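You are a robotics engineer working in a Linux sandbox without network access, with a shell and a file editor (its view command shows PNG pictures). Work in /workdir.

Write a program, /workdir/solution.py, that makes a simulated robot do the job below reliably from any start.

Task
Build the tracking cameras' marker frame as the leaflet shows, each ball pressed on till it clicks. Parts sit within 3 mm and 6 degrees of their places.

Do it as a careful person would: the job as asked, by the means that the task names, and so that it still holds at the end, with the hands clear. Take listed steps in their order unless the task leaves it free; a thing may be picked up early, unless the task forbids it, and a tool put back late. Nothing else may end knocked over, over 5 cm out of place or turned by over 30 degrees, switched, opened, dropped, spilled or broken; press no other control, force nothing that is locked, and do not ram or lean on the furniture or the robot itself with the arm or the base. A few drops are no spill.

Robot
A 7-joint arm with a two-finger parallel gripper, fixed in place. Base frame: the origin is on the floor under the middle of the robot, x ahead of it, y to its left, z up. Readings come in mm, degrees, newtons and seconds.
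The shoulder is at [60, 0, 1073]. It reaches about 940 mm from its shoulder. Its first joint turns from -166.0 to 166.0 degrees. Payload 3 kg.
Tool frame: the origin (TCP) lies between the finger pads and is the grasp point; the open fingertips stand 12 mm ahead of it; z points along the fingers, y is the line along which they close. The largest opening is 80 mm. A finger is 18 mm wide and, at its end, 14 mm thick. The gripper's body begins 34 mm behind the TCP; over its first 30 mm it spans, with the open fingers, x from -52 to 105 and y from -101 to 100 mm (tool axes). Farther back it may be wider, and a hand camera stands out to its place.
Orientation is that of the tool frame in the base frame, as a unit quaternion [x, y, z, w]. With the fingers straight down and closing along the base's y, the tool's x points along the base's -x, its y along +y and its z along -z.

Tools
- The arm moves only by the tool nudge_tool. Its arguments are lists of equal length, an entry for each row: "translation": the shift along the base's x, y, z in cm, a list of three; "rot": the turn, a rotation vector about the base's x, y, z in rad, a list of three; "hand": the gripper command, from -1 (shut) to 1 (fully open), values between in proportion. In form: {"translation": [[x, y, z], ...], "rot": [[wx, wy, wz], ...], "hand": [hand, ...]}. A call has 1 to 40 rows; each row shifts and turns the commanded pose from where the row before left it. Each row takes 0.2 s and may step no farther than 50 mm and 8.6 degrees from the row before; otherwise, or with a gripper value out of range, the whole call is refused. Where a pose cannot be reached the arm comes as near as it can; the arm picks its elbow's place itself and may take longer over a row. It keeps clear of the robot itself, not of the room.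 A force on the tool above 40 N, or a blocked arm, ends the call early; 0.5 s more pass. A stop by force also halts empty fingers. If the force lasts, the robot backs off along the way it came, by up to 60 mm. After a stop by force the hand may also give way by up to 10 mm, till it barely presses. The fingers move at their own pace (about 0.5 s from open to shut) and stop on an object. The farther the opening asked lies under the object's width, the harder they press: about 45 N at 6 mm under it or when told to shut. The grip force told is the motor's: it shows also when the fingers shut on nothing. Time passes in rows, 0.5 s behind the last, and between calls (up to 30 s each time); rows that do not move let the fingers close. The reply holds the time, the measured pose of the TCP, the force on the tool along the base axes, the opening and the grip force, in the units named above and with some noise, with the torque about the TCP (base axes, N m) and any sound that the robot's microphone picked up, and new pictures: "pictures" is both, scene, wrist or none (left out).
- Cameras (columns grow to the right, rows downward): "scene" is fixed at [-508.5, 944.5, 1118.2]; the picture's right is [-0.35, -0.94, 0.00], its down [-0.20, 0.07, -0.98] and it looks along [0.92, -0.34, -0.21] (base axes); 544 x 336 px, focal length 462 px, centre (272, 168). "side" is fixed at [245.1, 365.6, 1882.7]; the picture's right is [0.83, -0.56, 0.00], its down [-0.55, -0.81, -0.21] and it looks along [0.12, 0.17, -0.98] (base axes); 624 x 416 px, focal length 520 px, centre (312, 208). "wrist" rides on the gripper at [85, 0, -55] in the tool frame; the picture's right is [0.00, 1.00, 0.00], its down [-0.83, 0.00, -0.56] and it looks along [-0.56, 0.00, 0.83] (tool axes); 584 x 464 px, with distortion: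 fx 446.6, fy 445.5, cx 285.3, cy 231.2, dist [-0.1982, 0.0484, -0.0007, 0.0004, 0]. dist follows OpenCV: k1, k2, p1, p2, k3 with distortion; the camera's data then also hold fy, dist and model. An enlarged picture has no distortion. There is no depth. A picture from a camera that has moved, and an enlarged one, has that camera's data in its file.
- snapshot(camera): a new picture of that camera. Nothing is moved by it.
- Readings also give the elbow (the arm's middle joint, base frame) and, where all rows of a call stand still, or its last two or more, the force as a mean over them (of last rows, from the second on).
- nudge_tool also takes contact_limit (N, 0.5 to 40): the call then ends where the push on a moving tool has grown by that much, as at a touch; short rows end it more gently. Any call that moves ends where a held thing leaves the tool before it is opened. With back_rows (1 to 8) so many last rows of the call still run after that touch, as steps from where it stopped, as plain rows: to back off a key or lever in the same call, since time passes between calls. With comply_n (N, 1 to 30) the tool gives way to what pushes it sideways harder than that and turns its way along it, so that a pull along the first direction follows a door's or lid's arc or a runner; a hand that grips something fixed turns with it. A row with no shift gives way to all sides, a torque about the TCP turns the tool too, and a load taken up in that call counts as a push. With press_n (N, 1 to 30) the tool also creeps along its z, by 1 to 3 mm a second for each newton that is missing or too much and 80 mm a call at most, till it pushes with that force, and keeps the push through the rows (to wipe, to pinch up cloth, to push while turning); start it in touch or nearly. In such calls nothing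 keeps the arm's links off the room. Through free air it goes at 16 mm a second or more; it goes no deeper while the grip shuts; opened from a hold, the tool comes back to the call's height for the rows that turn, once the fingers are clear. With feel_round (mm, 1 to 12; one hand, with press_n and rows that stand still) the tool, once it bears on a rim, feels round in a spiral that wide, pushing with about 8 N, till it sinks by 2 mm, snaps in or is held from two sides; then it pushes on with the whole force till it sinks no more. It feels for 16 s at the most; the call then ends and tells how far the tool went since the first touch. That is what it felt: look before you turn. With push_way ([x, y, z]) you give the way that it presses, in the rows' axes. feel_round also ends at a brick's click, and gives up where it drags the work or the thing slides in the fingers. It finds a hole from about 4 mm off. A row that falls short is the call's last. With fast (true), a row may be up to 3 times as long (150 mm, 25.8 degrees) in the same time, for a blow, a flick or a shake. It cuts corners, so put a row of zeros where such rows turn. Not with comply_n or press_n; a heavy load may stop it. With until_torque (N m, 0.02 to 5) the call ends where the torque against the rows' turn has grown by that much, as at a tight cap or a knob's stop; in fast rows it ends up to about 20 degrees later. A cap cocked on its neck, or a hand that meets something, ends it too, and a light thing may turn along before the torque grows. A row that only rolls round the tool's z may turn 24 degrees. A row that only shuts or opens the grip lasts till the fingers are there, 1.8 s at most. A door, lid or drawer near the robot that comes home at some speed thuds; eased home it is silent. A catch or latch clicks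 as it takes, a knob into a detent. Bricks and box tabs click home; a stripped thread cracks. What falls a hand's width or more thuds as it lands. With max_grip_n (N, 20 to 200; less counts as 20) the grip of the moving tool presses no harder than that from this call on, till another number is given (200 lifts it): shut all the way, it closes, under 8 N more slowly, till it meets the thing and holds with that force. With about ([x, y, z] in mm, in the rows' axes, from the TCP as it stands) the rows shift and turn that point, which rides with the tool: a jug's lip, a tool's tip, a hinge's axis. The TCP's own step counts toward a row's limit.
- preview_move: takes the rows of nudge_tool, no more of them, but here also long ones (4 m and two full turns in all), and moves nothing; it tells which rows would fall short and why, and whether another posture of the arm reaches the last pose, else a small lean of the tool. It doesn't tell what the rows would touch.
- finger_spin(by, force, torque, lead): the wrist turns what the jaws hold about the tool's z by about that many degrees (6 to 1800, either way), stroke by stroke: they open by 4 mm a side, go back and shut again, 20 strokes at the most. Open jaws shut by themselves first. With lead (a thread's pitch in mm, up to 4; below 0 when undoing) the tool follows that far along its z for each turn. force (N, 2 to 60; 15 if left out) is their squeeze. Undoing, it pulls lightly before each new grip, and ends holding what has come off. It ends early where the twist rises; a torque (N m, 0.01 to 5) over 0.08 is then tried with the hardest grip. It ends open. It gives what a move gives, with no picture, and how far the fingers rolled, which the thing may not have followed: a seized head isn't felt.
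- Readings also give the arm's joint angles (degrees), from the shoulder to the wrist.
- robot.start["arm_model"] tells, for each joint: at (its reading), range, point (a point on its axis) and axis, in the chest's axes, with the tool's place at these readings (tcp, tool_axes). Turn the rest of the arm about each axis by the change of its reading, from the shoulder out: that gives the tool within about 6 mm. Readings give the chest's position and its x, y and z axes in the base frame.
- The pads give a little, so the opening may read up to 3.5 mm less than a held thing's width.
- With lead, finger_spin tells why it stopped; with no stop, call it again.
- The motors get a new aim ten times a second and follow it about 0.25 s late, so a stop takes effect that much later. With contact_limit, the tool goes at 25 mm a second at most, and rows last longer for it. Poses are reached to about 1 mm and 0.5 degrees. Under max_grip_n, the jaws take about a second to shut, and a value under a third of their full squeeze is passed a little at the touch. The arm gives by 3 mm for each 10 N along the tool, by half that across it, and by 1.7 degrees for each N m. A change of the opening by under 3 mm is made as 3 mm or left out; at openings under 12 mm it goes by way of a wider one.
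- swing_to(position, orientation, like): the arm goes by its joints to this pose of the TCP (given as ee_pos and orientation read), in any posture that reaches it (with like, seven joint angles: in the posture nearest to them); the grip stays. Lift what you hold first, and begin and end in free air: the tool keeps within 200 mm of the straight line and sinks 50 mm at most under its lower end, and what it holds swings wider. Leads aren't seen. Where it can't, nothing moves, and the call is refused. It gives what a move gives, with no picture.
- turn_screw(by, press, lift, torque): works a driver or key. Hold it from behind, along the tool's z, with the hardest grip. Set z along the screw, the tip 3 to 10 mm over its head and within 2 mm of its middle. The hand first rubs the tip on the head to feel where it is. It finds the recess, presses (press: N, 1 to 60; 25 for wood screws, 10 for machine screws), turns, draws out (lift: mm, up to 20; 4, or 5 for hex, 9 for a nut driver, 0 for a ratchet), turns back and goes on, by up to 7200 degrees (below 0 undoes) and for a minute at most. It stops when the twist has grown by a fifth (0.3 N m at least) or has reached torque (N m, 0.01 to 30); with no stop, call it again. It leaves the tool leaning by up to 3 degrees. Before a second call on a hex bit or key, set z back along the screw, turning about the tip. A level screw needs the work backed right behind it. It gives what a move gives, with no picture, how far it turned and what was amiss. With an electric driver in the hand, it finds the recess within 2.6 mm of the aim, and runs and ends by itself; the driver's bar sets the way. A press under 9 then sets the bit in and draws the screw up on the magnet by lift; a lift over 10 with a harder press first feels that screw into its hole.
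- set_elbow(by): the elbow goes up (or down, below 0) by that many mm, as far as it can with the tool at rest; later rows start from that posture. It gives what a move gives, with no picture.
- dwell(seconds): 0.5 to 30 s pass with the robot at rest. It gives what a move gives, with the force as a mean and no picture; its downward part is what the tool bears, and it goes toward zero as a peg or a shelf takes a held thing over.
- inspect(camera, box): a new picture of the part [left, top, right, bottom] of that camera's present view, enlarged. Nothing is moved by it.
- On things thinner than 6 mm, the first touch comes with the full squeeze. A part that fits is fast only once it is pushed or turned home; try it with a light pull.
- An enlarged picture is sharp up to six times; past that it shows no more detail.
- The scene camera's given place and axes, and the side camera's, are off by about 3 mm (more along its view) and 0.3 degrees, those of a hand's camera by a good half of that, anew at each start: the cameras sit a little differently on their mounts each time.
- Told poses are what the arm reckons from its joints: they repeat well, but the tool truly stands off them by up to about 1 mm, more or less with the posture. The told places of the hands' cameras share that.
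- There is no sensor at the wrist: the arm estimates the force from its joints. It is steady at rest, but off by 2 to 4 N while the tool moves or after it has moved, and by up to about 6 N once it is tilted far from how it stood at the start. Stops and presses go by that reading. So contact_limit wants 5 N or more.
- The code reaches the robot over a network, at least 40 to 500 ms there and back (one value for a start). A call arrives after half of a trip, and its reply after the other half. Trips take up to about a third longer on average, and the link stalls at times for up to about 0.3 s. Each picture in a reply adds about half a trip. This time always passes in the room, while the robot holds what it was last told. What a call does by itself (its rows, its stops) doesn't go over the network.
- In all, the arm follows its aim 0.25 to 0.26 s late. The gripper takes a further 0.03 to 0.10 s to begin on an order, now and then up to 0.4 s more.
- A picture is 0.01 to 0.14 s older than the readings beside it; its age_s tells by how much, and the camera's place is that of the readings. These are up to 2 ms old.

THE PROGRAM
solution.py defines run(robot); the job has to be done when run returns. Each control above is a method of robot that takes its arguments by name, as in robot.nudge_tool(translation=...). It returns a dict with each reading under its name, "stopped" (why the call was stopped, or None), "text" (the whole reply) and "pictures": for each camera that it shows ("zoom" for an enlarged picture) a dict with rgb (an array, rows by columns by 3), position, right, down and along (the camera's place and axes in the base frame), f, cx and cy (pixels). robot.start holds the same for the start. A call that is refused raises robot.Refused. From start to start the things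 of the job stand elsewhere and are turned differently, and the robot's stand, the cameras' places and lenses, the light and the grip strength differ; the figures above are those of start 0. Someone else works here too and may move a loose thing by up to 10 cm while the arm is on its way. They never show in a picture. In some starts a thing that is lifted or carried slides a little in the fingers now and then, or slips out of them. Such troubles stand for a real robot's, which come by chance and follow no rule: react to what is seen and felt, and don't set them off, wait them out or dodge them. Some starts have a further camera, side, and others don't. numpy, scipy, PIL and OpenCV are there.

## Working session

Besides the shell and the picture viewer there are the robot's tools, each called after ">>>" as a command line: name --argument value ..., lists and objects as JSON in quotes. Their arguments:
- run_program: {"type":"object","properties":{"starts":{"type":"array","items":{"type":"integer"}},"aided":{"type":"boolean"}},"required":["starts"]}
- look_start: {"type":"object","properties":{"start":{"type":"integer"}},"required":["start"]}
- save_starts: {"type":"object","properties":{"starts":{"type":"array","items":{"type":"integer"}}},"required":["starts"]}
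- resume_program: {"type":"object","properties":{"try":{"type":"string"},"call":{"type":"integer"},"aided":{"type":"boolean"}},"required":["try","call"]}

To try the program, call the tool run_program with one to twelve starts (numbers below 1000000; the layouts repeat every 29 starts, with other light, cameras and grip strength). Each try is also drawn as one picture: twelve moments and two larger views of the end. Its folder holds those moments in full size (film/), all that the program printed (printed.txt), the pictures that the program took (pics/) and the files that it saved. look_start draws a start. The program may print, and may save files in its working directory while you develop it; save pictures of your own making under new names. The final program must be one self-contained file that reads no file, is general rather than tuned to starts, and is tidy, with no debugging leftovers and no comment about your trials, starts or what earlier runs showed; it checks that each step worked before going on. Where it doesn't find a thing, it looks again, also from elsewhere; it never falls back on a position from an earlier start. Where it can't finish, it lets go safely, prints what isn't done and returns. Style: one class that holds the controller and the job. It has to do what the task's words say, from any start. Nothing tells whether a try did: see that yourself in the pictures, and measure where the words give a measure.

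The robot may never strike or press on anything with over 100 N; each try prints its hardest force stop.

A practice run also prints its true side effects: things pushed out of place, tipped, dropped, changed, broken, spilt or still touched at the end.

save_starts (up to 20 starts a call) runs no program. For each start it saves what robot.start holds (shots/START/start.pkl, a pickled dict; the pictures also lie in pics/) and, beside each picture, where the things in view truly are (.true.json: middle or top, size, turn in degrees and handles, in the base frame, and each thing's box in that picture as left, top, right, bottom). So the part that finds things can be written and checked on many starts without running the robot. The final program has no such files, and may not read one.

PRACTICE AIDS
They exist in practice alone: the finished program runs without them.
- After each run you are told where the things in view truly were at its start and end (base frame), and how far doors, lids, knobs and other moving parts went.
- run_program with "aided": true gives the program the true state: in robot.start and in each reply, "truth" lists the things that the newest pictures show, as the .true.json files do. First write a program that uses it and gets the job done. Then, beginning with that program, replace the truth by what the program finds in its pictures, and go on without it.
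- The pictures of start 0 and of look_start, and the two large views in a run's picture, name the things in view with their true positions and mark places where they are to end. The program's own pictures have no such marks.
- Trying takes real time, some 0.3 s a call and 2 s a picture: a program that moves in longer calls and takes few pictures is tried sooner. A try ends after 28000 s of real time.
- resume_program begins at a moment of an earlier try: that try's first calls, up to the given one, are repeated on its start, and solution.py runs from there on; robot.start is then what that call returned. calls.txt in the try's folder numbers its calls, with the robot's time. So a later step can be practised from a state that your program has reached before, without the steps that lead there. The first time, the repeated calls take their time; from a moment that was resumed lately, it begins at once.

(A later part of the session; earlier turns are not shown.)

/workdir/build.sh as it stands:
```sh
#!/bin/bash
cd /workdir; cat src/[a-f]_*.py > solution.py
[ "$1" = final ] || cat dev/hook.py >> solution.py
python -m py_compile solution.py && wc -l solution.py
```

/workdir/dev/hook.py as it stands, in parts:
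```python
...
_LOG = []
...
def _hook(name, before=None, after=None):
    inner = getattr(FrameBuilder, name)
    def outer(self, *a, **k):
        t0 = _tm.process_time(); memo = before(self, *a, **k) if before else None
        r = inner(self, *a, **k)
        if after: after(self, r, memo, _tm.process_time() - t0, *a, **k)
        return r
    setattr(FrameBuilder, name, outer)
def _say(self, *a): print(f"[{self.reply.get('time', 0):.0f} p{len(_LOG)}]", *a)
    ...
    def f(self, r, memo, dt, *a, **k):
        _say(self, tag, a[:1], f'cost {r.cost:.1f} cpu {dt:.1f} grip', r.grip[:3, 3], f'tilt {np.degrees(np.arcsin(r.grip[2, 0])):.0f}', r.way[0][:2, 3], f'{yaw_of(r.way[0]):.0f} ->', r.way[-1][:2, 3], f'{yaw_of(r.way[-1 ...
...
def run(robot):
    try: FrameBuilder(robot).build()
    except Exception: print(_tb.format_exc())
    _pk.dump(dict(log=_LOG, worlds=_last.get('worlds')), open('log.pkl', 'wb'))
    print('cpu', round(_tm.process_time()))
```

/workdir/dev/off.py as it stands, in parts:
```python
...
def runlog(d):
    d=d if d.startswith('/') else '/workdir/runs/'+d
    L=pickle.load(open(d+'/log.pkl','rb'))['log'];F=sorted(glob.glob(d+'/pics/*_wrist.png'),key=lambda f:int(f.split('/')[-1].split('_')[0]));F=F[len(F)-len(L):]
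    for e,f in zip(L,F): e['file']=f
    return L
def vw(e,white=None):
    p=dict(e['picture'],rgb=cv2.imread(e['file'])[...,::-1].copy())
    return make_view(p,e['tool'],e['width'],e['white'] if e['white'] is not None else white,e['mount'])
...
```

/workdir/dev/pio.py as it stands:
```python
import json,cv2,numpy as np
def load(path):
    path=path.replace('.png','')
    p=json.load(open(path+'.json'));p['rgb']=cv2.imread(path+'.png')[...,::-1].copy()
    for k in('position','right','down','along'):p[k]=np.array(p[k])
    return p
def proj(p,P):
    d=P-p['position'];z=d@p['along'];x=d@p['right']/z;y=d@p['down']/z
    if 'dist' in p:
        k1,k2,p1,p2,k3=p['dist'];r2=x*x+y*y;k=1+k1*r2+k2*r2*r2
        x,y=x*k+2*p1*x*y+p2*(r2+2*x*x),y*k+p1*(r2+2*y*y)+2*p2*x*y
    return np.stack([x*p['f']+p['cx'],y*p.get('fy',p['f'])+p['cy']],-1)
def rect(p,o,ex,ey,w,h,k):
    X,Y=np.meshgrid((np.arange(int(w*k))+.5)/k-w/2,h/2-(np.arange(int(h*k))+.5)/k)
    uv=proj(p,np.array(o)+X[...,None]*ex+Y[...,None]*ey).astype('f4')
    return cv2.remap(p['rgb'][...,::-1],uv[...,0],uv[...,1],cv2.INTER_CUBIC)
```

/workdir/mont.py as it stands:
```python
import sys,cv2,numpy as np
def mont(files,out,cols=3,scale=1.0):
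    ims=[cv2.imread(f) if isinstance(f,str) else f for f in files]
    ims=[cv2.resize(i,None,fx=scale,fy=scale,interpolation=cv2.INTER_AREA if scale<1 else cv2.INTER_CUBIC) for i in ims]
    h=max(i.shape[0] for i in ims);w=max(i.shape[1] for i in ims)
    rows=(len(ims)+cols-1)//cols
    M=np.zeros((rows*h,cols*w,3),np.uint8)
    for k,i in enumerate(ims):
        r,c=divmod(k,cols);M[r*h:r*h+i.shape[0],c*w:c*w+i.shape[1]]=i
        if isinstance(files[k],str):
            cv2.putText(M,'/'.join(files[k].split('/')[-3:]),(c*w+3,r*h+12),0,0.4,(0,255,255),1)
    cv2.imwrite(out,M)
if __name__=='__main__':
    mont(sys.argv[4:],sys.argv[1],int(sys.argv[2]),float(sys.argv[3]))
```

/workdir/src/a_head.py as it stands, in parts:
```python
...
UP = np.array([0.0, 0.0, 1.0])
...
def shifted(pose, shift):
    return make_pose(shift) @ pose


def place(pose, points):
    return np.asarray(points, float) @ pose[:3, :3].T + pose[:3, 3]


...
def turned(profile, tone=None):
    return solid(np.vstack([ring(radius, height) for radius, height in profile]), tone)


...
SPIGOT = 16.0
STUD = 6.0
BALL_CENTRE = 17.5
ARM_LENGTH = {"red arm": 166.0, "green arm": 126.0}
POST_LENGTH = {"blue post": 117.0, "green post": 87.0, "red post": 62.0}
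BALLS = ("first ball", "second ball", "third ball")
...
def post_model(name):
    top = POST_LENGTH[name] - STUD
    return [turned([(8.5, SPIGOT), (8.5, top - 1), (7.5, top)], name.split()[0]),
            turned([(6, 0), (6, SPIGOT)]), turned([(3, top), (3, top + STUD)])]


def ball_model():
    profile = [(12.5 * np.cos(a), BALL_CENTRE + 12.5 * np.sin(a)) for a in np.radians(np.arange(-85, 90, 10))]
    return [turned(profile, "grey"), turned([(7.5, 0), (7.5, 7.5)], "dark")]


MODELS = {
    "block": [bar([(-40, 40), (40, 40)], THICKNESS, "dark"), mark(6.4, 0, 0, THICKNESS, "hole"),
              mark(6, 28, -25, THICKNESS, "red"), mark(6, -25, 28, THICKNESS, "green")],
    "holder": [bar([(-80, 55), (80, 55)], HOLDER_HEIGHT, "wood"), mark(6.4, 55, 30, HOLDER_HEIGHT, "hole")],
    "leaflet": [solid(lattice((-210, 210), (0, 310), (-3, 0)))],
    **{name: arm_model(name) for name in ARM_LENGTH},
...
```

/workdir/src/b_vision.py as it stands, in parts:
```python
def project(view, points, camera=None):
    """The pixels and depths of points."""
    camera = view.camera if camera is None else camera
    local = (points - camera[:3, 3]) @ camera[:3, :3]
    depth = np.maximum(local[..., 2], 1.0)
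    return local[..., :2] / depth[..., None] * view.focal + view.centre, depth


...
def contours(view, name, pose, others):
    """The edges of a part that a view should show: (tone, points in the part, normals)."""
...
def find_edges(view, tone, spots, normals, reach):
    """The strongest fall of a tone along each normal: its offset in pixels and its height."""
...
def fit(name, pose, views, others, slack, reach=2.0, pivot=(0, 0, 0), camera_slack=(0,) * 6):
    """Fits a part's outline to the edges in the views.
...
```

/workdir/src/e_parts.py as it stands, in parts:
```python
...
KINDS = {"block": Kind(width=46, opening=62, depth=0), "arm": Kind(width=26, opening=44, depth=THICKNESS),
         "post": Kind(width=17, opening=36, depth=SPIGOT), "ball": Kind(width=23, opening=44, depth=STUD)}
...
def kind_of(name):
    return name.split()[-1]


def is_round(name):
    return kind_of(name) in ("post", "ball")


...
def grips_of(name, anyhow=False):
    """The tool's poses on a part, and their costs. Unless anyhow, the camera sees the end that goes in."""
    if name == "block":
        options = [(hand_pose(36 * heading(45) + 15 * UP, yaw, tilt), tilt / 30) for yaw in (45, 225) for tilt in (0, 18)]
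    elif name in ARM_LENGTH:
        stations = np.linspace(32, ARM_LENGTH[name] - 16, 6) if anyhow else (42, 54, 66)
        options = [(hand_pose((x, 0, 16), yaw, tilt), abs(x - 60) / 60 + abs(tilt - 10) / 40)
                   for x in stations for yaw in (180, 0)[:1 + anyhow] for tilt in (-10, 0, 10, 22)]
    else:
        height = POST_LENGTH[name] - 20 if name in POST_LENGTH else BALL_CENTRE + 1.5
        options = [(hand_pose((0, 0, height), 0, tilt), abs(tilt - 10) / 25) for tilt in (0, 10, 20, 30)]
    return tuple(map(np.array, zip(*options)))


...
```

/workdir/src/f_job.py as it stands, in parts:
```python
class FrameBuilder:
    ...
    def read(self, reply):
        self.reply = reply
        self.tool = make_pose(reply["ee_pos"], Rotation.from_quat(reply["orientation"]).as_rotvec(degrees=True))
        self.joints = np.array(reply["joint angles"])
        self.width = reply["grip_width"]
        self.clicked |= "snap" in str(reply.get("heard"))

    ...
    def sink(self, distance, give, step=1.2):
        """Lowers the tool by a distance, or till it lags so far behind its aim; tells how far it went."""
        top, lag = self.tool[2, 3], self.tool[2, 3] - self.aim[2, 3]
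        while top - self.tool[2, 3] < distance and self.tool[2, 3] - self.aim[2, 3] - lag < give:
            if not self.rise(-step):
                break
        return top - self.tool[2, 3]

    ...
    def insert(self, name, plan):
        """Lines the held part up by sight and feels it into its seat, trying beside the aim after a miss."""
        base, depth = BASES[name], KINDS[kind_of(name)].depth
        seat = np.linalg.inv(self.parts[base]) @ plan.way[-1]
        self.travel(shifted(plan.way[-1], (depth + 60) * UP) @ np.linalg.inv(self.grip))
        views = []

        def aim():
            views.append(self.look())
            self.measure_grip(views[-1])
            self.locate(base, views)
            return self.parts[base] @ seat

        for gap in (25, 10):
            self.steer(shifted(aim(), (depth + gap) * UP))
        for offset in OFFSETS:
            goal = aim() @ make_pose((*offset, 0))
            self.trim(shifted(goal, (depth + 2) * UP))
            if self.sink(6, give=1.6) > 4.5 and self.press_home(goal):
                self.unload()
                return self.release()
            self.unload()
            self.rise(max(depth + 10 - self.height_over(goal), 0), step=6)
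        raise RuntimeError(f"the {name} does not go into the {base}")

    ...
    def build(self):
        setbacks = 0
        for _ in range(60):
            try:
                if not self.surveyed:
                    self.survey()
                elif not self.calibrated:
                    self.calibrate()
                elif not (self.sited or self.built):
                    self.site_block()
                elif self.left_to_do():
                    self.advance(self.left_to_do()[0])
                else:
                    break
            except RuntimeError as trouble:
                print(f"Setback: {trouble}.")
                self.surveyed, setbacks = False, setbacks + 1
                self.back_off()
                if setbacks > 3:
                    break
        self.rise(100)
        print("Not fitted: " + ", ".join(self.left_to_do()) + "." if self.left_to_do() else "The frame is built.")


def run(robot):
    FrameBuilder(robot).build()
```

View /workdir/tmp/a.png

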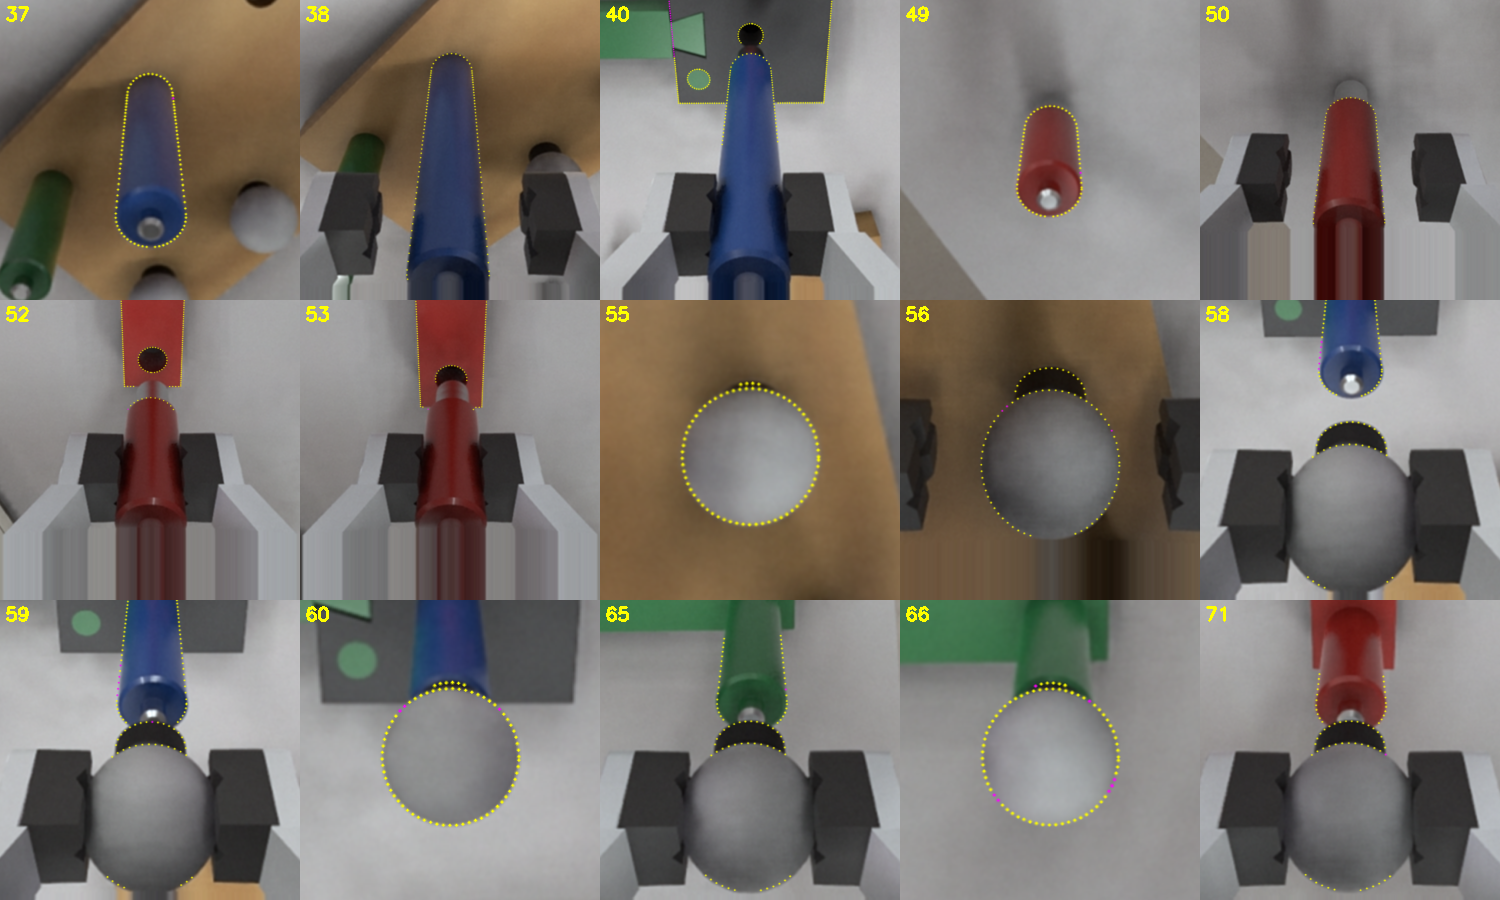

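```bash
cd /workdir/dev; cat > t7.py <<'E'
from off import *
import off
from scipy.optimize import least_squares
S={'post':[],'ball':[]}
for r in sys.argv[1:]:
    L=runlog(r)
    for n,e in enumerate(L):
        for a in e['notes']:
            if a[0]=='locate' and a[3]==2 and is_round(a[1]) and not e['held']:
                nm=a[1];z=e['table']+{'red post':0,'blue post':6,'green post':6}.get(nm,22)
                if abs(a[2][2,3]-z)<3: S[kind_of(nm)].append((nm,shifted(a[2],(z-a[2][2,3])*UP),[vw(L[n-1]),vw(e)],{k:v for k,v in e['parts'].items() if k!=nm}))
def setm(kind,p):
    if kind=='post':
        r,lo,hi,c,c0=p
        for nm,l in POST_LENGTH.items():
            top=l-6+hi;MODELS[nm][0]=turned([(r-c0,lo),(r,lo+c0),(r,top-c),(r-c,top)],nm.split()[0])
    else:
        R,zc,rc,z0=p
        for nm in BALLS: MODELS[nm][:]=[turned([(R*np.cos(a),zc+R*np.sin(a)) for a in np.radians(np.arange(-85,90,10))],'grey'),turned([(rc,z0),(rc,7.5)],'dark')]
def cost(kind,p):
    setm(kind,p);tot=[]
    for nm,P,vs,o in S[kind]:
        Q,s,_=fit(nm,P,vs,o,(2,2,0,0,0,0),1.5)
        for v in vs:
            for tone,pts,nr in contours(v,nm,Q,o):
                sp=place(Q,pts);of,h=find_edges(v,tone,sp,nr,0.8);d=of*project(v,sp)[1]/v.focal;tot.append(np.minimum(np.abs(d),0.4)[h>0.03]**2)
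    return np.sqrt(np.concatenate(tot).mean())
for kind,p,st in(('post',[8.5,16,0,1,0.01],[0.06,0.4,0.4,0.3,0.3]),('ball',[12.5,17.5,7.5,0],[0.06,0.4,0.15,0.3])):
    p=np.array(p,float);st=np.array(st);b=cost(kind,p);print(kind,len(S[kind]),b)
    for it in range(3):
        for i in range(len(p)):
            for sg in(1,-1):
                while 1:
                    q=p.copy();q[i]+=sg*st[i]
                    if kind=='post' and min(q[3:])<0: break
                    c=cost(kind,q)
                    if c<b: b,p=c,q
                    else: break
        print(p,round(b,4));st=st*0.6
    setm(kind,p);print('z free',np.array([(fit(nm,P,vs,o,(2,2,2,0,0,0),1.5)[0]-P)[2,3] for nm,P,vs,o in S[kind]]))
E
OMP_NUM_THREADS=1 timeout 570 python t7.py 016_start23 016_start1 016_start10 014_start1
```

```text
post 10 0.17850295057194743
[ 8.38 15.6   0.    1.    0.01] 0.1479
[ 8.38 15.6   0.    1.    0.01] 0.1479
[ 8.38 15.6   0.    1.    0.01] 0.1479
z free [ 0.27 -0.03  0.33  0.18  0.43 -0.44 -0.16  0.75  0.09 -0.35]
ball 3 0.19668139185530553
[12.56 18.3   7.2   0.  ] 0.1447
[12.49 18.54  7.2   0.  ] 0.1186
[12.44 18.54  7.2   0.11] 0.115
z free [-0.04  0.18  0.04]
```

```bash
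cd /workdir; python - <<'E'
s=open('src/a_head.py').read()
s=s.replace("BALL_CENTRE = 17.5","BALL_CENTRE = 18.5").replace("[(8.5, SPIGOT), (8.5, top - 1), (7.5, top)]","[(8.4, SPIGOT - 0.3), (8.4, top - 1), (7.4, top)]").replace("turned([(7.5, 0), (7.5, 7.5)], \"dark\")","turned([(7.2, 0), (7.2, 8.5)], \"dark\")")
open('src/a_head.py','w').write(s)
s=open('src/e_parts.py').read()
s=s.replace("BALL_CENTRE + 1.5","BALL_CENTRE + 0.5")
open('src/e_parts.py','w').write(s)
s=open('src/f_job.py').read()
s=s.replace("if setbacks > 3:","if setbacks > 6:").replace("if self.sink(6, give=1.6) > 4.5 and","if self.sink(6, give=1.6) > 4 and")
open('src/f_job.py','w').write(s)
s=open('dev/hook.py').read()
s=s.replace("def run(robot):","""def _ch(self):
    if self.held and self.width < KINDS[kind_of(self.held)].width - 7:
        _say(self, 'DROP', self.held, 'at', (self.tool @ self.grip)[:3, 3], 'from', _last['took'], [l for l in self.reply['text'].split('\\n') if l.split(':')[0] not in self.robot.start and 'joints allow' not in l], [f.name for f in _tb.extract_stack()[-7:-2] if f.name != 'outer'])
        _last['drop'] = self.held
_hook('check_hold', _ch)
_hook('lift', lambda s: _last.update(took=(s.tool[:3, 3].round(), s.reply['time'])))
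def _tr(self, views):
    if _last.get('drop'):
        n = _last.pop('drop'); n = 'marker ball' if n in BALLS else n
        _say(self, 'LIES', {(tuple(t['centre']), t['yaw'], t['tilt']) for e in _LOG[-len(views):] for t in e['truth'] or () if t['name'] == n})
_hook('interpret', _tr)
def run(robot):""")
s=s.replace("    print('cpu', round(_tm.process_time()))","    print('cpu', round(_tm.process_time()), '\\n' + '.' * 1500)")
open('dev/hook.py','w').write(s)
E
./build.sh
```

```text
1449 solution.py
```

>>> run_program --starts '[2,3,5,7,9,12,20,26]' --aided true

```text
start 2: the program ran to its end; ended at 538 s after 407 calls; force stops 0; side effects: none; picture: runs/017_start2/film.png
truly, at the start (base frame, mm): corner block middle [555.0, 484.0, 784.0], turned -168.0 degrees; red arm middle [171.0, 705.0, 784.0], turned 128.0 degrees; green arm middle [353.0, 488.0, 784.0], turned -67.0 degrees; green post middle [578.0, 305.0, 823.0], turned -46.0 degrees; blue post middle [616.0, 266.0, 838.0], turned -46.0 degrees; red post middle [713.0, 454.0, 805.0], turned -137.0 degrees; marker ball middle [612.0, 185.0, 811.0], turned -46.0 degrees; marker ball middle [573.0, 224.0, 811.0], turned -46.0 degrees; marker ball middle [535.0, 264.0, 811.0], turned -46.0 degrees; marker holder middle [595.0, 245.0, 788.0], turned -46.0 degrees
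truly, at the end (base frame, mm): corner block middle [514.0, 504.0, 784.0], turned 148.0 degrees; red arm middle [423.0, 560.0, 784.0], turned 148.0 degrees; green arm middle [468.0, 431.0, 784.0], turned -122.0 degrees; green post middle [441.0, 390.0, 821.0], turned -77.0 degrees; blue post middle [513.0, 504.0, 836.0], turned -31.0 degrees; red post middle [364.0, 597.0, 809.0], turned -138.0 degrees; marker ball middle [364.0, 597.0, 849.0], turned 58.0 degrees; marker ball middle [441.0, 390.0, 874.0], turned -17.0 degrees; marker ball middle [513.0, 504.0, 904.0], turned 178.0 degrees; charging plug middle [559.0, 683.0, 778.0], turned 141.0 degrees; leaflet middle [328.0, 879.0, 907.0], turned -56.0 degrees
ll 1 d [ 0.52  1.73 -0.04] 0.00 sup 1.00 z 21.93
[495 p69]    loc third ball 2 d [0.17 0.02 0.08] 0.00 sup 1.00 z 22.01
[498 p69]    width 23.5 F [-1.2, 0.3, -0.8] q [ 20  29   0 119 -18  34 -70]
[508 p70]    grip third ball d [-0.49 -0.75 -0.  ] [-0.02  0.01  0.  ] sup 0.94 tcp [ 0.31  0.1  18.76] 
[508 p70]    loc red post 1 d [ 0.27 -0.1   0.01] 0.00 sup 1.00 z 3.50
[510 p71]    grip third ball d [-0.01 -0.02  0.  ] [-0.01  0.01  0.  ] sup 0.94 tcp [ 0.32  0.12 18.76] 
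[510 p71]    loc red post 2 d [-0.08 -0.21  0.22] 0.00 sup 1.00 z 3.72
[511 p72]    grip third ball d [ 0.01 -0.01  0.  ] [-0.01  0.01  0.  ] sup 0.91 tcp [ 0.3   0.12 18.76] 
[511 p72]    loc red post 3 d [-0.01 -0.16  0.01] 0.00 sup 1.00 z 3.73
[522 p72]    sink 6.4/6.0 lag -0.3 F [-0.2, 1.3, 0.8] drift [-0.1  0. ] from [-0.07  0.02  0.08] [-0.07  0.01 -0.28]
[531 p72]    home True over 0.3 [-0.9, -0.3, 16.9] snap
[536 p73]    loc third ball 1 d [ 0.08 -0.51  0.05] 0.00 sup 0.65 z 59.96
The frame is built.
cpu 57 
............................................................................................................................................................................................................................................................................................................................................................................................................................................................................................................................................................................................................................................................................................................................................................................................................................................................................................................................................................................................................................................................................................................................................................................................................................................................................................................................................................................................................................................................................................................................................................

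start 3: the program ran to its end; ended at 501 s after 424 calls; force stops 0; side effects: none; picture: runs/017_start3/film.png
truly, at the start (base frame, mm): corner block middle [357.0, 695.0, 784.0], turned -44.0 degrees; red arm middle [461.0, 508.0, 784.0], turned -87.0 degrees; green arm middle [236.0, 744.0, 784.0], turned -99.0 degrees; green post middle [608.0, 357.0, 823.0], turned -50.0 degrees; blue post middle [643.0, 315.0, 838.0], turned -50.0 degrees; red post middle [581.0, 486.0, 805.0], turned 82.0 degrees; marker ball middle [633.0, 234.0, 811.0], turned -50.0 degrees; marker ball middle [597.0, 276.0, 811.0], turned -50.0 degrees; marker ball middle [562.0, 318.0, 811.0], turned -50.0 degrees
truly, at the end (base frame, mm): corner block middle [336.0, 556.0, 784.0], turned -48.0 degrees; red arm middle [407.0, 476.0, 784.0], turned -48.0 degrees; green arm middle [401.0, 614.0, 784.0], turned 43.0 degrees; green post middle [437.0, 648.0, 821.0], turned -92.0 degrees; blue post middle [336.0, 555.0, 836.0], turned -48.0 degrees; red post middle [453.0, 424.0, 809.0], turned -146.0 degrees; marker ball middle [453.0, 424.0, 849.0], turned -48.0 degrees; marker ball middle [437.0, 648.0, 874.0], turned -33.0 degrees; marker ball middle [336.0, 555.0, 904.0], turned -34.0 degrees; marker holder middle [620.0, 295.0, 788.0], turned -50.0 degrees; charging plug middle [594.0, 718.0, 778.0], turned 141.0 degrees
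d ball 1 d [-1.84 -0.71 -0.05] -0.00 sup 0.96 z 21.82
[465 p69]    loc third ball 2 d [-0.12 -0.09  0.62] -0.00 sup 0.96 z 22.44
[467 p69]    width 23.1 F [-0.3, -1.3, 0.5] q [ 20  35   0 108  14  41  59]
[471 p70]    grip third ball d [-0.05 -0.48  0.  ] [ 0.01  0.   -0.  ] sup 0.97 tcp [ 0.41  0.41 19.2 ] 
[471 p70]    loc red post 1 d [ 0.35 -0.63  0.02] 0.00 sup 1.00 z 4.10
[473 p71]    grip third ball d [-0.   -0.01 -0.  ] [0.01 0.   0.  ] sup 0.97 tcp [ 0.42  0.43 19.2 ] 
[473 p71]    loc red post 2 d [-0.3   0.6   0.32] 0.00 sup 1.00 z 4.42
[474 p72]    grip third ball d [-0.   -0.02 -0.  ] [0.02 0.   0.  ] sup 0.97 tcp [ 0.42  0.45 19.2 ] 
[474 p72]    loc red post 3 d [ 0.23 -0.43 -0.09] 0.00 sup 1.00 z 4.33
[490 p72]    sink 6.4/6.0 lag 0.5 F [-0.1, 0.5, 3.1] drift [0.5 0.1] from [ 0.03  0.27 -0.29] [-0.38  0.05 -0.15]
[496 p72]    home True over 0.2 [-1.9, -1.6, 15.7] snap
[500 p73]    loc third ball 1 d [ 0.74  0.42 -0.14] 0.00 sup 0.97 z 60.60
The frame is built.
cpu 69 
.........................................................................................................................................................................................................................................................................................................................................................................................................................................................................................................................................................................................................................................................................................................................................................................................................................................................................................................................................................................................................................................................................................................................................................................................................................................................................................................................................................................................................................................................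...................................................................................................

start 5: the program ran to its end; ended at 118 s after 52 calls; force stops 0; side effects: mk block is still touched; picture: runs/017_start5/film.png
truly, at the start (base frame, mm): corner block middle [360.0, 536.0, 784.0], turned -178.0 degrees; red arm middle [174.0, 768.0, 784.0], turned -152.0 degrees; green arm middle [277.0, 646.0, 784.0], turned 72.0 degrees; green post middle [495.0, 415.0, 823.0], turned -42.0 degrees; blue post middle [535.0, 378.0, 838.0], turned -42.0 degrees; red post middle [671.0, 239.0, 805.0], turned -2.0 degrees; marker ball middle [535.0, 297.0, 811.0], turned -42.0 degrees; marker ball middle [495.0, 334.0, 811.0], turned -42.0 degrees; marker ball middle [454.0, 371.0, 811.0], turned -42.0 degrees
truly, at the end (base frame, mm): corner block middle [362.0, 500.0, 784.0], turned 65.0 degrees; red arm middle [174.0, 768.0, 784.0], turned -152.0 degrees; green arm middle [277.0, 646.0, 784.0], turned 72.0 degrees; green post middle [495.0, 415.0, 823.0], turned -42.0 degrees; blue post middle [535.0, 378.0, 838.0], turned -42.0 degrees; red post middle [671.0, 239.0, 805.0], turned -2.0 degrees; marker ball middle [535.0, 297.0, 811.0], turned -42.0 degrees; marker ball middle [495.0, 334.0, 811.0], turned -42.0 degrees; marker ball middle [454.0, 371.0, 811.0], turned -42.0 degrees; charging plug middle [559.0, 683.0, 778.0], turned 141.0 degrees; marker holder middle [515.0, 356.0, 788.0], turned -42.0 degrees; leaflet middle [416.0, 928.0, 907.0], turned -30.0 degrees
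"solution.py", line 1315, in site_block
    self.slide_block(plan)
    ~~~~~~~~~~~~~~~~^^^^^^
  File "solution.py", line 1265, in slide_block
    arrived = self.follow(way @ np.linalg.inv(way[0]) @ self.aim, contact_limit=25)
  File "solution.py", line 1383, in outer
    r = inner(self, *a, **k)
  File "solution.py", line 800, in follow
    self.check_hold()
    ~~~~~~~~~~~~~~~^^
  File "solution.py", line 1382, in outer
    t0 = _tm.process_time(); memo = before(self, *a, **k) if before else None
                                    ~~~~~~^^^^^^^^^^^^^^^
  File "solution.py", line 1436, in _ch
    _say(self, 'DROP', self.held, 'at', (self.tool @ self.grip)[:3, 3], 'from', _last['took'], [l for l in self.reply['text'].split('\n') if l.split(':')[0] not in self.robot.start and 'joints allow' not in l], [f.name for f in _tb.extract_stack()[-7:-2] if f.name != 'outer'])
                                                                                ~~~~~^^^^^^^^
KeyError: 'took'

cpu 43 
.........................................................................................................................................................................................................................................................................................................................................................................................................................................................................................................................................................................................................................................................................................................................................................................................................................................................................................................................................................................................................................................................................................................................................................................................................................................................................................................................................................................................................................................................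...................................................................................................

start 7: the program ran to its end; ended at 356 s after 301 calls; force stops 0; side effects: mk green arm is still touched; picture: runs/017_start7/film.png
truly, at the start (base frame, mm): corner block middle [498.0, 511.0, 784.0], turned 99.0 degrees; red arm middle [188.0, 778.0, 784.0], turned -58.0 degrees; green arm middle [305.0, 820.0, 784.0], turned -160.0 degrees; green post middle [635.0, 423.0, 823.0], turned -54.0 degrees; blue post middle [667.0, 379.0, 838.0], turned -54.0 degrees; red post middle [562.0, 578.0, 805.0], turned 115.0 degrees; marker ball middle [650.0, 299.0, 811.0], turned -54.0 degrees; marker ball middle [618.0, 344.0, 811.0], turned -54.0 degrees; marker ball middle [586.0, 388.0, 811.0], turned -54.0 degrees; marker holder middle [643.0, 361.0, 788.0], turned -54.0 degrees
truly, at the end (base frame, mm): corner block middle [462.0, 631.0, 784.0], turned 167.0 degrees; red arm middle [242.0, 741.0, 784.0], turned -19.0 degrees; green arm middle [297.0, 788.0, 1159.0], turned -160.0 degrees; green post middle [635.0, 423.0, 823.0], turned -54.0 degrees; blue post middle [667.0, 379.0, 838.0], turned -54.0 degrees; red post middle [562.0, 578.0, 805.0], turned 115.0 degrees; marker ball middle [650.0, 299.0, 811.0], turned -54.0 degrees; marker ball middle [618.0, 344.0, 811.0], turned -54.0 degrees; marker ball middle [586.0, 388.0, 811.0], turned -54.0 degrees; leaflet middle [429.0, 1000.0, 907.0], turned -33.0 degrees
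self.set_down(plan.way[-1])
           ~~~~~~~~~~~~~^^^^^^^^^^^^^^
  File "solution.py", line 1255, in set_down
    self.travel(shifted(spot, 40 * UP) @ np.linalg.inv(self.grip))
    ~~~~~~~~~~~^^^^^^^^^^^^^^^^^^^^^^^^^^^^^^^^^^^^^^^^^^^^^^^^^^^
  File "solution.py", line 845, in travel
    raise RuntimeError("there is no free way for the hand")
RuntimeError: there is no free way for the hand

During handling of the above exception, another exception occurred:

Traceback (most recent call last):
  File "solution.py", line 1446, in run
    try: FrameBuilder(robot).build()
         ~~~~~~~~~~~~~~~~~~~~~~~~~^^
  File "solution.py", line 1364, in build
    self.back_off()
    ~~~~~~~~~~~~~^^
  File "solution.py", line 1335, in back_off
    self.lift()
    ~~~~~~~~~^^
  File "solution.py", line 1383, in outer
    r = inner(self, *a, **k)
  File "solution.py", line 1164, in lift
    raise RuntimeError(f"the {self.held} did not come up")
RuntimeError: the green arm did not come up

cpu 108 
.........................................................................................................................................................................................................................................................................................................................................................................................................................................................................................................................................................................................................................................................................................................................................................................................................................................................................................................................................................................................................................................................................................................................................................................................................................................................................................................................................................................................................................................................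...................................................................................................

start 9: the program ran to its end; ended at 538 s after 569 calls; force stops 0; side effects: mk green post is still touched; picture: runs/017_start9/film.png
truly, at the start (base frame, mm): corner block middle [523.0, 517.0, 784.0], turned -109.0 degrees; red arm middle [420.0, 622.0, 784.0], turned -96.0 degrees; green arm middle [249.0, 695.0, 784.0], turned -174.0 degrees; green post middle [736.0, 464.0, 823.0], turned -48.0 degrees; blue post middle [772.0, 423.0, 838.0], turned -48.0 degrees; red post middle [672.0, 239.0, 805.0], turned 5.0 degrees; marker ball middle [765.0, 342.0, 811.0], turned -48.0 degrees; marker ball middle [728.0, 383.0, 811.0], turned -48.0 degrees; marker ball middle [691.0, 424.0, 811.0], turned -48.0 degrees
truly, at the end (base frame, mm): corner block middle [446.0, 462.0, 784.0], turned -56.0 degrees; red arm middle [507.0, 373.0, 784.0], turned -56.0 degrees; green arm middle [518.0, 511.0, 784.0], turned 34.0 degrees; green post middle [533.0, 325.0, 1447.0], turned -49.0 degrees; blue post middle [446.0, 462.0, 836.0], turned -115.0 degrees; red post middle [672.0, 239.0, 805.0], turned 5.0 degrees; marker ball middle [765.0, 342.0, 811.0], turned -48.0 degrees; marker ball middle [728.0, 383.0, 811.0], turned -48.0 degrees; marker ball middle [691.0, 424.0, 811.0], turned -48.0 degrees
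n.py", line 845, in travel
    raise RuntimeError("there is no free way for the hand")
RuntimeError: there is no free way for the hand

During handling of the above exception, another exception occurred:

Traceback (most recent call last):
  File "solution.py", line 1446, in run
    try: FrameBuilder(robot).build()
         ~~~~~~~~~~~~~~~~~~~~~~~~~^^
  File "solution.py", line 1364, in build
    self.back_off()
    ~~~~~~~~~~~~~^^
  File "solution.py", line 1337, in back_off
    self.set_down(self.plan_parking(self.held, self.parts["block"][None, :3, 3]).way[-1])
    ~~~~~~~~~~~~~^^^^^^^^^^^^^^^^^^^^^^^^^^^^^^^^^^^^^^^^^^^^^^^^^^^^^^^^^^^^^^^^^^^^^^^^
  File "solution.py", line 1255, in set_down
    self.travel(shifted(spot, 40 * UP) @ np.linalg.inv(self.grip))
    ~~~~~~~~~~~^^^^^^^^^^^^^^^^^^^^^^^^^^^^^^^^^^^^^^^^^^^^^^^^^^^
  File "solution.py", line 845, in travel
    raise RuntimeError("there is no free way for the hand")
RuntimeError: there is no free way for the hand

cpu 70 
.........................................................................................................................................................................................................................................................................................................................................................................................................................................................................................................................................................................................................................................................................................................................................................................................................................................................................................................................................................................................................................................................................................................................................................................................................................................................................................................................................................................................................................................................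...................................................................................................

start 12: the program ran to its end; ended at 557 s after 420 calls; force stops 0; side effects: none; picture: runs/017_start12/film.png
truly, at the start (base frame, mm): corner block middle [500.0, 427.0, 784.0], turned -162.0 degrees; red arm middle [356.0, 613.0, 784.0], turned -128.0 degrees; green arm middle [253.0, 754.0, 784.0], turned 91.0 degrees; green post middle [713.0, 438.0, 823.0], turned -64.0 degrees; blue post middle [737.0, 388.0, 838.0], turned -64.0 degrees; red post middle [479.0, 608.0, 805.0], turned -117.0 degrees; marker ball middle [708.0, 312.0, 811.0], turned -64.0 degrees; marker ball middle [683.0, 362.0, 811.0], turned -64.0 degrees; marker ball middle [659.0, 411.0, 811.0], turned -64.0 degrees
truly, at the end (base frame, mm): corner block middle [459.0, 429.0, 784.0], turned -47.0 degrees; red arm middle [532.0, 350.0, 784.0], turned -48.0 degrees; green arm middle [523.0, 489.0, 784.0], turned 43.0 degrees; green post middle [559.0, 522.0, 821.0], turned 73.0 degrees; blue post middle [460.0, 429.0, 836.0], turned -92.0 degrees; red post middle [579.0, 299.0, 809.0], turned 15.0 degrees; marker ball middle [559.0, 522.0, 874.0], turned -61.0 degrees; marker ball middle [579.0, 299.0, 849.0], turned 42.0 degrees; marker ball middle [460.0, 429.0, 904.0], turned -47.0 degrees; marker holder middle [710.0, 375.0, 788.0], turned -64.0 degrees
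[ 0.   -0.06 18.56] 
[506 p73]    loc red post 1 d [-0.29 -0.6   0.01] 0.00 sup 1.00 z 4.07
[508 p74]    grip third ball d [ 0.01 -0.01  0.  ] [ 0.01  0.01 -0.  ] sup 1.00 tcp [-0.01 -0.05 18.56] 
[508 p74]    loc red post 2 d [ 0.08  0.13 -0.38] 0.00 sup 1.00 z 3.68
[509 p75]    grip third ball d [-0.   -0.01  0.  ] [ 0.01  0.01 -0.  ] sup 0.97 tcp [-0.01 -0.04 18.56] 
[509 p75]    loc red post 3 d [ 0.13 -0.04  0.38] 0.00 sup 1.00 z 4.06
[525 p75]    sink 2.6/6.0 lag 2.1 F [0.2, 0.2, 3.1] drift [-0.3  0.2] from [-0.5   0.07  0.12] [-0.08 -0.15 -0.04]
[527 p76]    grip third ball d [-0.01 -0.01  0.  ] [0. 0. 0.] sup 1.00 tcp [ 0.01 -0.03 18.56] 
[527 p76]    loc red post 4 d [-0.01  0.    0.26] 0.00 sup 1.00 z 4.32
[545 p76]    sink 6.2/6.0 lag 0.3 F [2.6, -0.2, 2.9] drift [0.  0.2] from [ 0.09  0.45 -0.44] [-0.08 -0.15 -0.04]
[551 p76]    home True over 0.1 [-0.6, -2.1, 17.1] snap
[556 p77]    loc third ball 1 d [ 0.78  0.04 -0.14] -0.00 sup 0.97 z 60.64
The frame is built.
cpu 73 
.........................................................................................................................................................................................................................................................................................................................................................................................................................................................................................................................................................................................................................................................................................................................................................................................................................................................................................................................................................................................................................................................................................................................................................................................................................................................................................................................................................................................................................................................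...................................................................................................

start 20: the program ran to its end; ended at 664 s after 471 calls; force stops 0; side effects: none; picture: runs/017_start20/film.png
truly, at the start (base frame, mm): corner block middle [343.0, 591.0, 784.0], turned 52.0 degrees; red arm middle [104.0, 724.0, 784.0], turned 104.0 degrees; green arm middle [276.0, 777.0, 784.0], turned 126.0 degrees; green post middle [583.0, 475.0, 823.0], turned -22.0 degrees; blue post middle [634.0, 454.0, 838.0], turned -22.0 degrees; red post middle [455.0, 624.0, 805.0], turned 180.0 degrees; marker ball middle [663.0, 378.0, 811.0], turned -22.0 degrees; marker ball middle [612.0, 399.0, 811.0], turned -22.0 degrees; marker ball middle [561.0, 419.0, 811.0], turned -22.0 degrees
truly, at the end (base frame, mm): corner block middle [287.0, 551.0, 784.0], turned 26.0 degrees; red arm middle [383.0, 599.0, 784.0], turned 26.0 degrees; green arm middle [249.0, 629.0, 784.0], turned 116.0 degrees; green post middle [227.0, 673.0, 821.0], turned 161.0 degrees; blue post middle [287.0, 551.0, 836.0], turned 146.0 degrees; red post middle [445.0, 630.0, 809.0], turned -19.0 degrees; marker ball middle [663.0, 378.0, 811.0], turned -22.0 degrees; marker ball middle [374.0, 626.0, 785.0], turned 68.0 degrees; marker ball middle [561.0, 419.0, 811.0], turned -22.0 degrees
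0.6 110.5   0.3]
[610 p98]    swing True [ 462.56  329.26 1297.9 ] [ 39.27   4.91   0.    76.65  -0.   110.44   0.  ] [ 31.1   4.9   8.8  76.7  -0.7 110.5   0.6]
[614 p100]    swing True [ 262.04  479.24 1297.9 ] [ 67.14   4.91   0.    76.65   0.   110.44  -0.  ] [ 56.5   5.   11.4  76.6  -0.8 110.6   0.9]
[619 p102]    swing True [  14.68  518.12 1297.9 ] [ 95.     4.91  -0.    76.65   0.   110.44  -0.  ] [ 82.3   5.   13.8  76.8  -1.1 110.4   0.7]
Setback: not in sight: third ball.
Setback: not in sight: third ball.
[642 p111]    STOP None None [0.0, 0.2, -1.3] [ -1.96  -0.05 -31.2 ] ['out of reach, approached as far as the arm can: row 2 (row 2: the arm is stretched; short by 29.0 mm and 0.0 degrees)']
Setback: not in sight: third ball.
[664 p119]    STOP None None [0.0, -0.2, 0.1] [ -0.04  -0.41 -11.9 ] ['out of reach, approached as far as the arm can: row 3 (row 3: the arm is stretched; short by 12.0 mm and 0.0 degrees)']
Not fitted: first ball, second ball, third ball.
cpu 124 
.........................................................................................................................................................................................................................................................................................................................................................................................................................................................................................................................................................................................................................................................................................................................................................................................................................................................................................................................................................................................................................................................................................................................................................................................................................................................................................................................................................................................................................................................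...................................................................................................

start 26: the program ran to its end; ended at 745 s after 521 calls; force stops 0; side effects: none; picture: runs/017_start26/film.png
truly, at the start (base frame, mm): corner block middle [509.0, 589.0, 784.0], turned 11.0 degrees; red arm middle [291.0, 589.0, 784.0], turned -33.0 degrees; green arm middle [351.0, 754.0, 784.0], turned -27.0 degrees; green post middle [698.0, 425.0, 823.0], turned -20.0 degrees; blue post middle [749.0, 406.0, 838.0], turned -20.0 degrees; red post middle [536.0, 423.0, 805.0], turned 155.0 degrees; marker ball middle [781.0, 331.0, 811.0], turned -20.0 degrees; marker ball middle [729.0, 350.0, 811.0], turned -20.0 degrees; marker ball middle [677.0, 368.0, 811.0], turned -20.0 degrees
truly, at the end (base frame, mm): corner block middle [434.0, 587.0, 784.0], turned 172.0 degrees; red arm middle [328.0, 601.0, 784.0], turned 172.0 degrees; green arm middle [421.0, 501.0, 784.0], turned -98.0 degrees; green post middle [413.0, 453.0, 821.0], turned 98.0 degrees; blue post middle [433.0, 587.0, 836.0], turned 127.0 degrees; red post middle [260.0, 610.0, 809.0], turned 27.0 degrees; marker ball middle [260.0, 610.0, 849.0], turned -128.0 degrees; marker ball middle [413.0, 453.0, 874.0], turned -173.0 degrees; marker ball middle [433.0, 587.0, 904.0], turned 172.0 degrees; leaflet middle [469.0, 903.0, 907.0], turned -47.0 degrees
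7 tcp [ 0.18  0.76 19.42] LOOSE
[692 p82]    loc red post 1 d [-0.83 -0.46  0.02] 0.00 sup 1.00 z 3.91
[695 p83]    grip third ball d [ 0.01 -0.02 -0.  ] [ 0.01 -0.    0.  ] sup 0.94 tcp [ 0.18  0.79 19.42] 
[695 p83]    loc red post 2 d [-0.04  0.28  0.58] 0.00 sup 1.00 z 4.49
[696 p84]    grip third ball d [ 0.01 -0.02 -0.  ] [-0. -0. -0.] sup 0.94 tcp [ 0.16  0.81 19.42] 
[696 p84]    loc red post 3 d [0.09 0.07 0.18] 0.00 sup 1.00 z 4.67
[714 p84]    sink 1.8/6.0 lag 2.3 F [-0.4, 0.5, 4.0] drift [0.1 0.3] from [ 0.74 -0.08 -0.36] [-0.13  0.03  0.04]
[716 p85]    grip third ball d [ 0.03  0.   -0.  ] [ 0. -0. -0.] sup 0.94 tcp [ 0.14  0.8  19.42] 
[716 p85]    loc red post 4 d [0.1  0.11 0.19] 0.00 sup 1.00 z 4.85
[729 p85]    sink 6.2/6.0 lag 0.2 F [-2.1, 1.3, 0.1] drift [-0.2  0. ] from [-0.19  0.08 -0.35] [-0.21  0.1   0.03]
[737 p85]    home True over -0.1 [-2.4, -2.4, 19.0] snap
[743 p86]    loc third ball 1 d [0.75 0.23 0.  ] 0.00 sup 0.61 z 60.70
The frame is built.
cpu 92 
.........................................................................................................................................................................................................................................................................................................................................................................................................................................................................................................................................................................................................................................................................................................................................................................................................................................................................................................................................................................................................................................................................................................................................................................................................................................................................................................................................................................................................................................................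...................................................................................................
```

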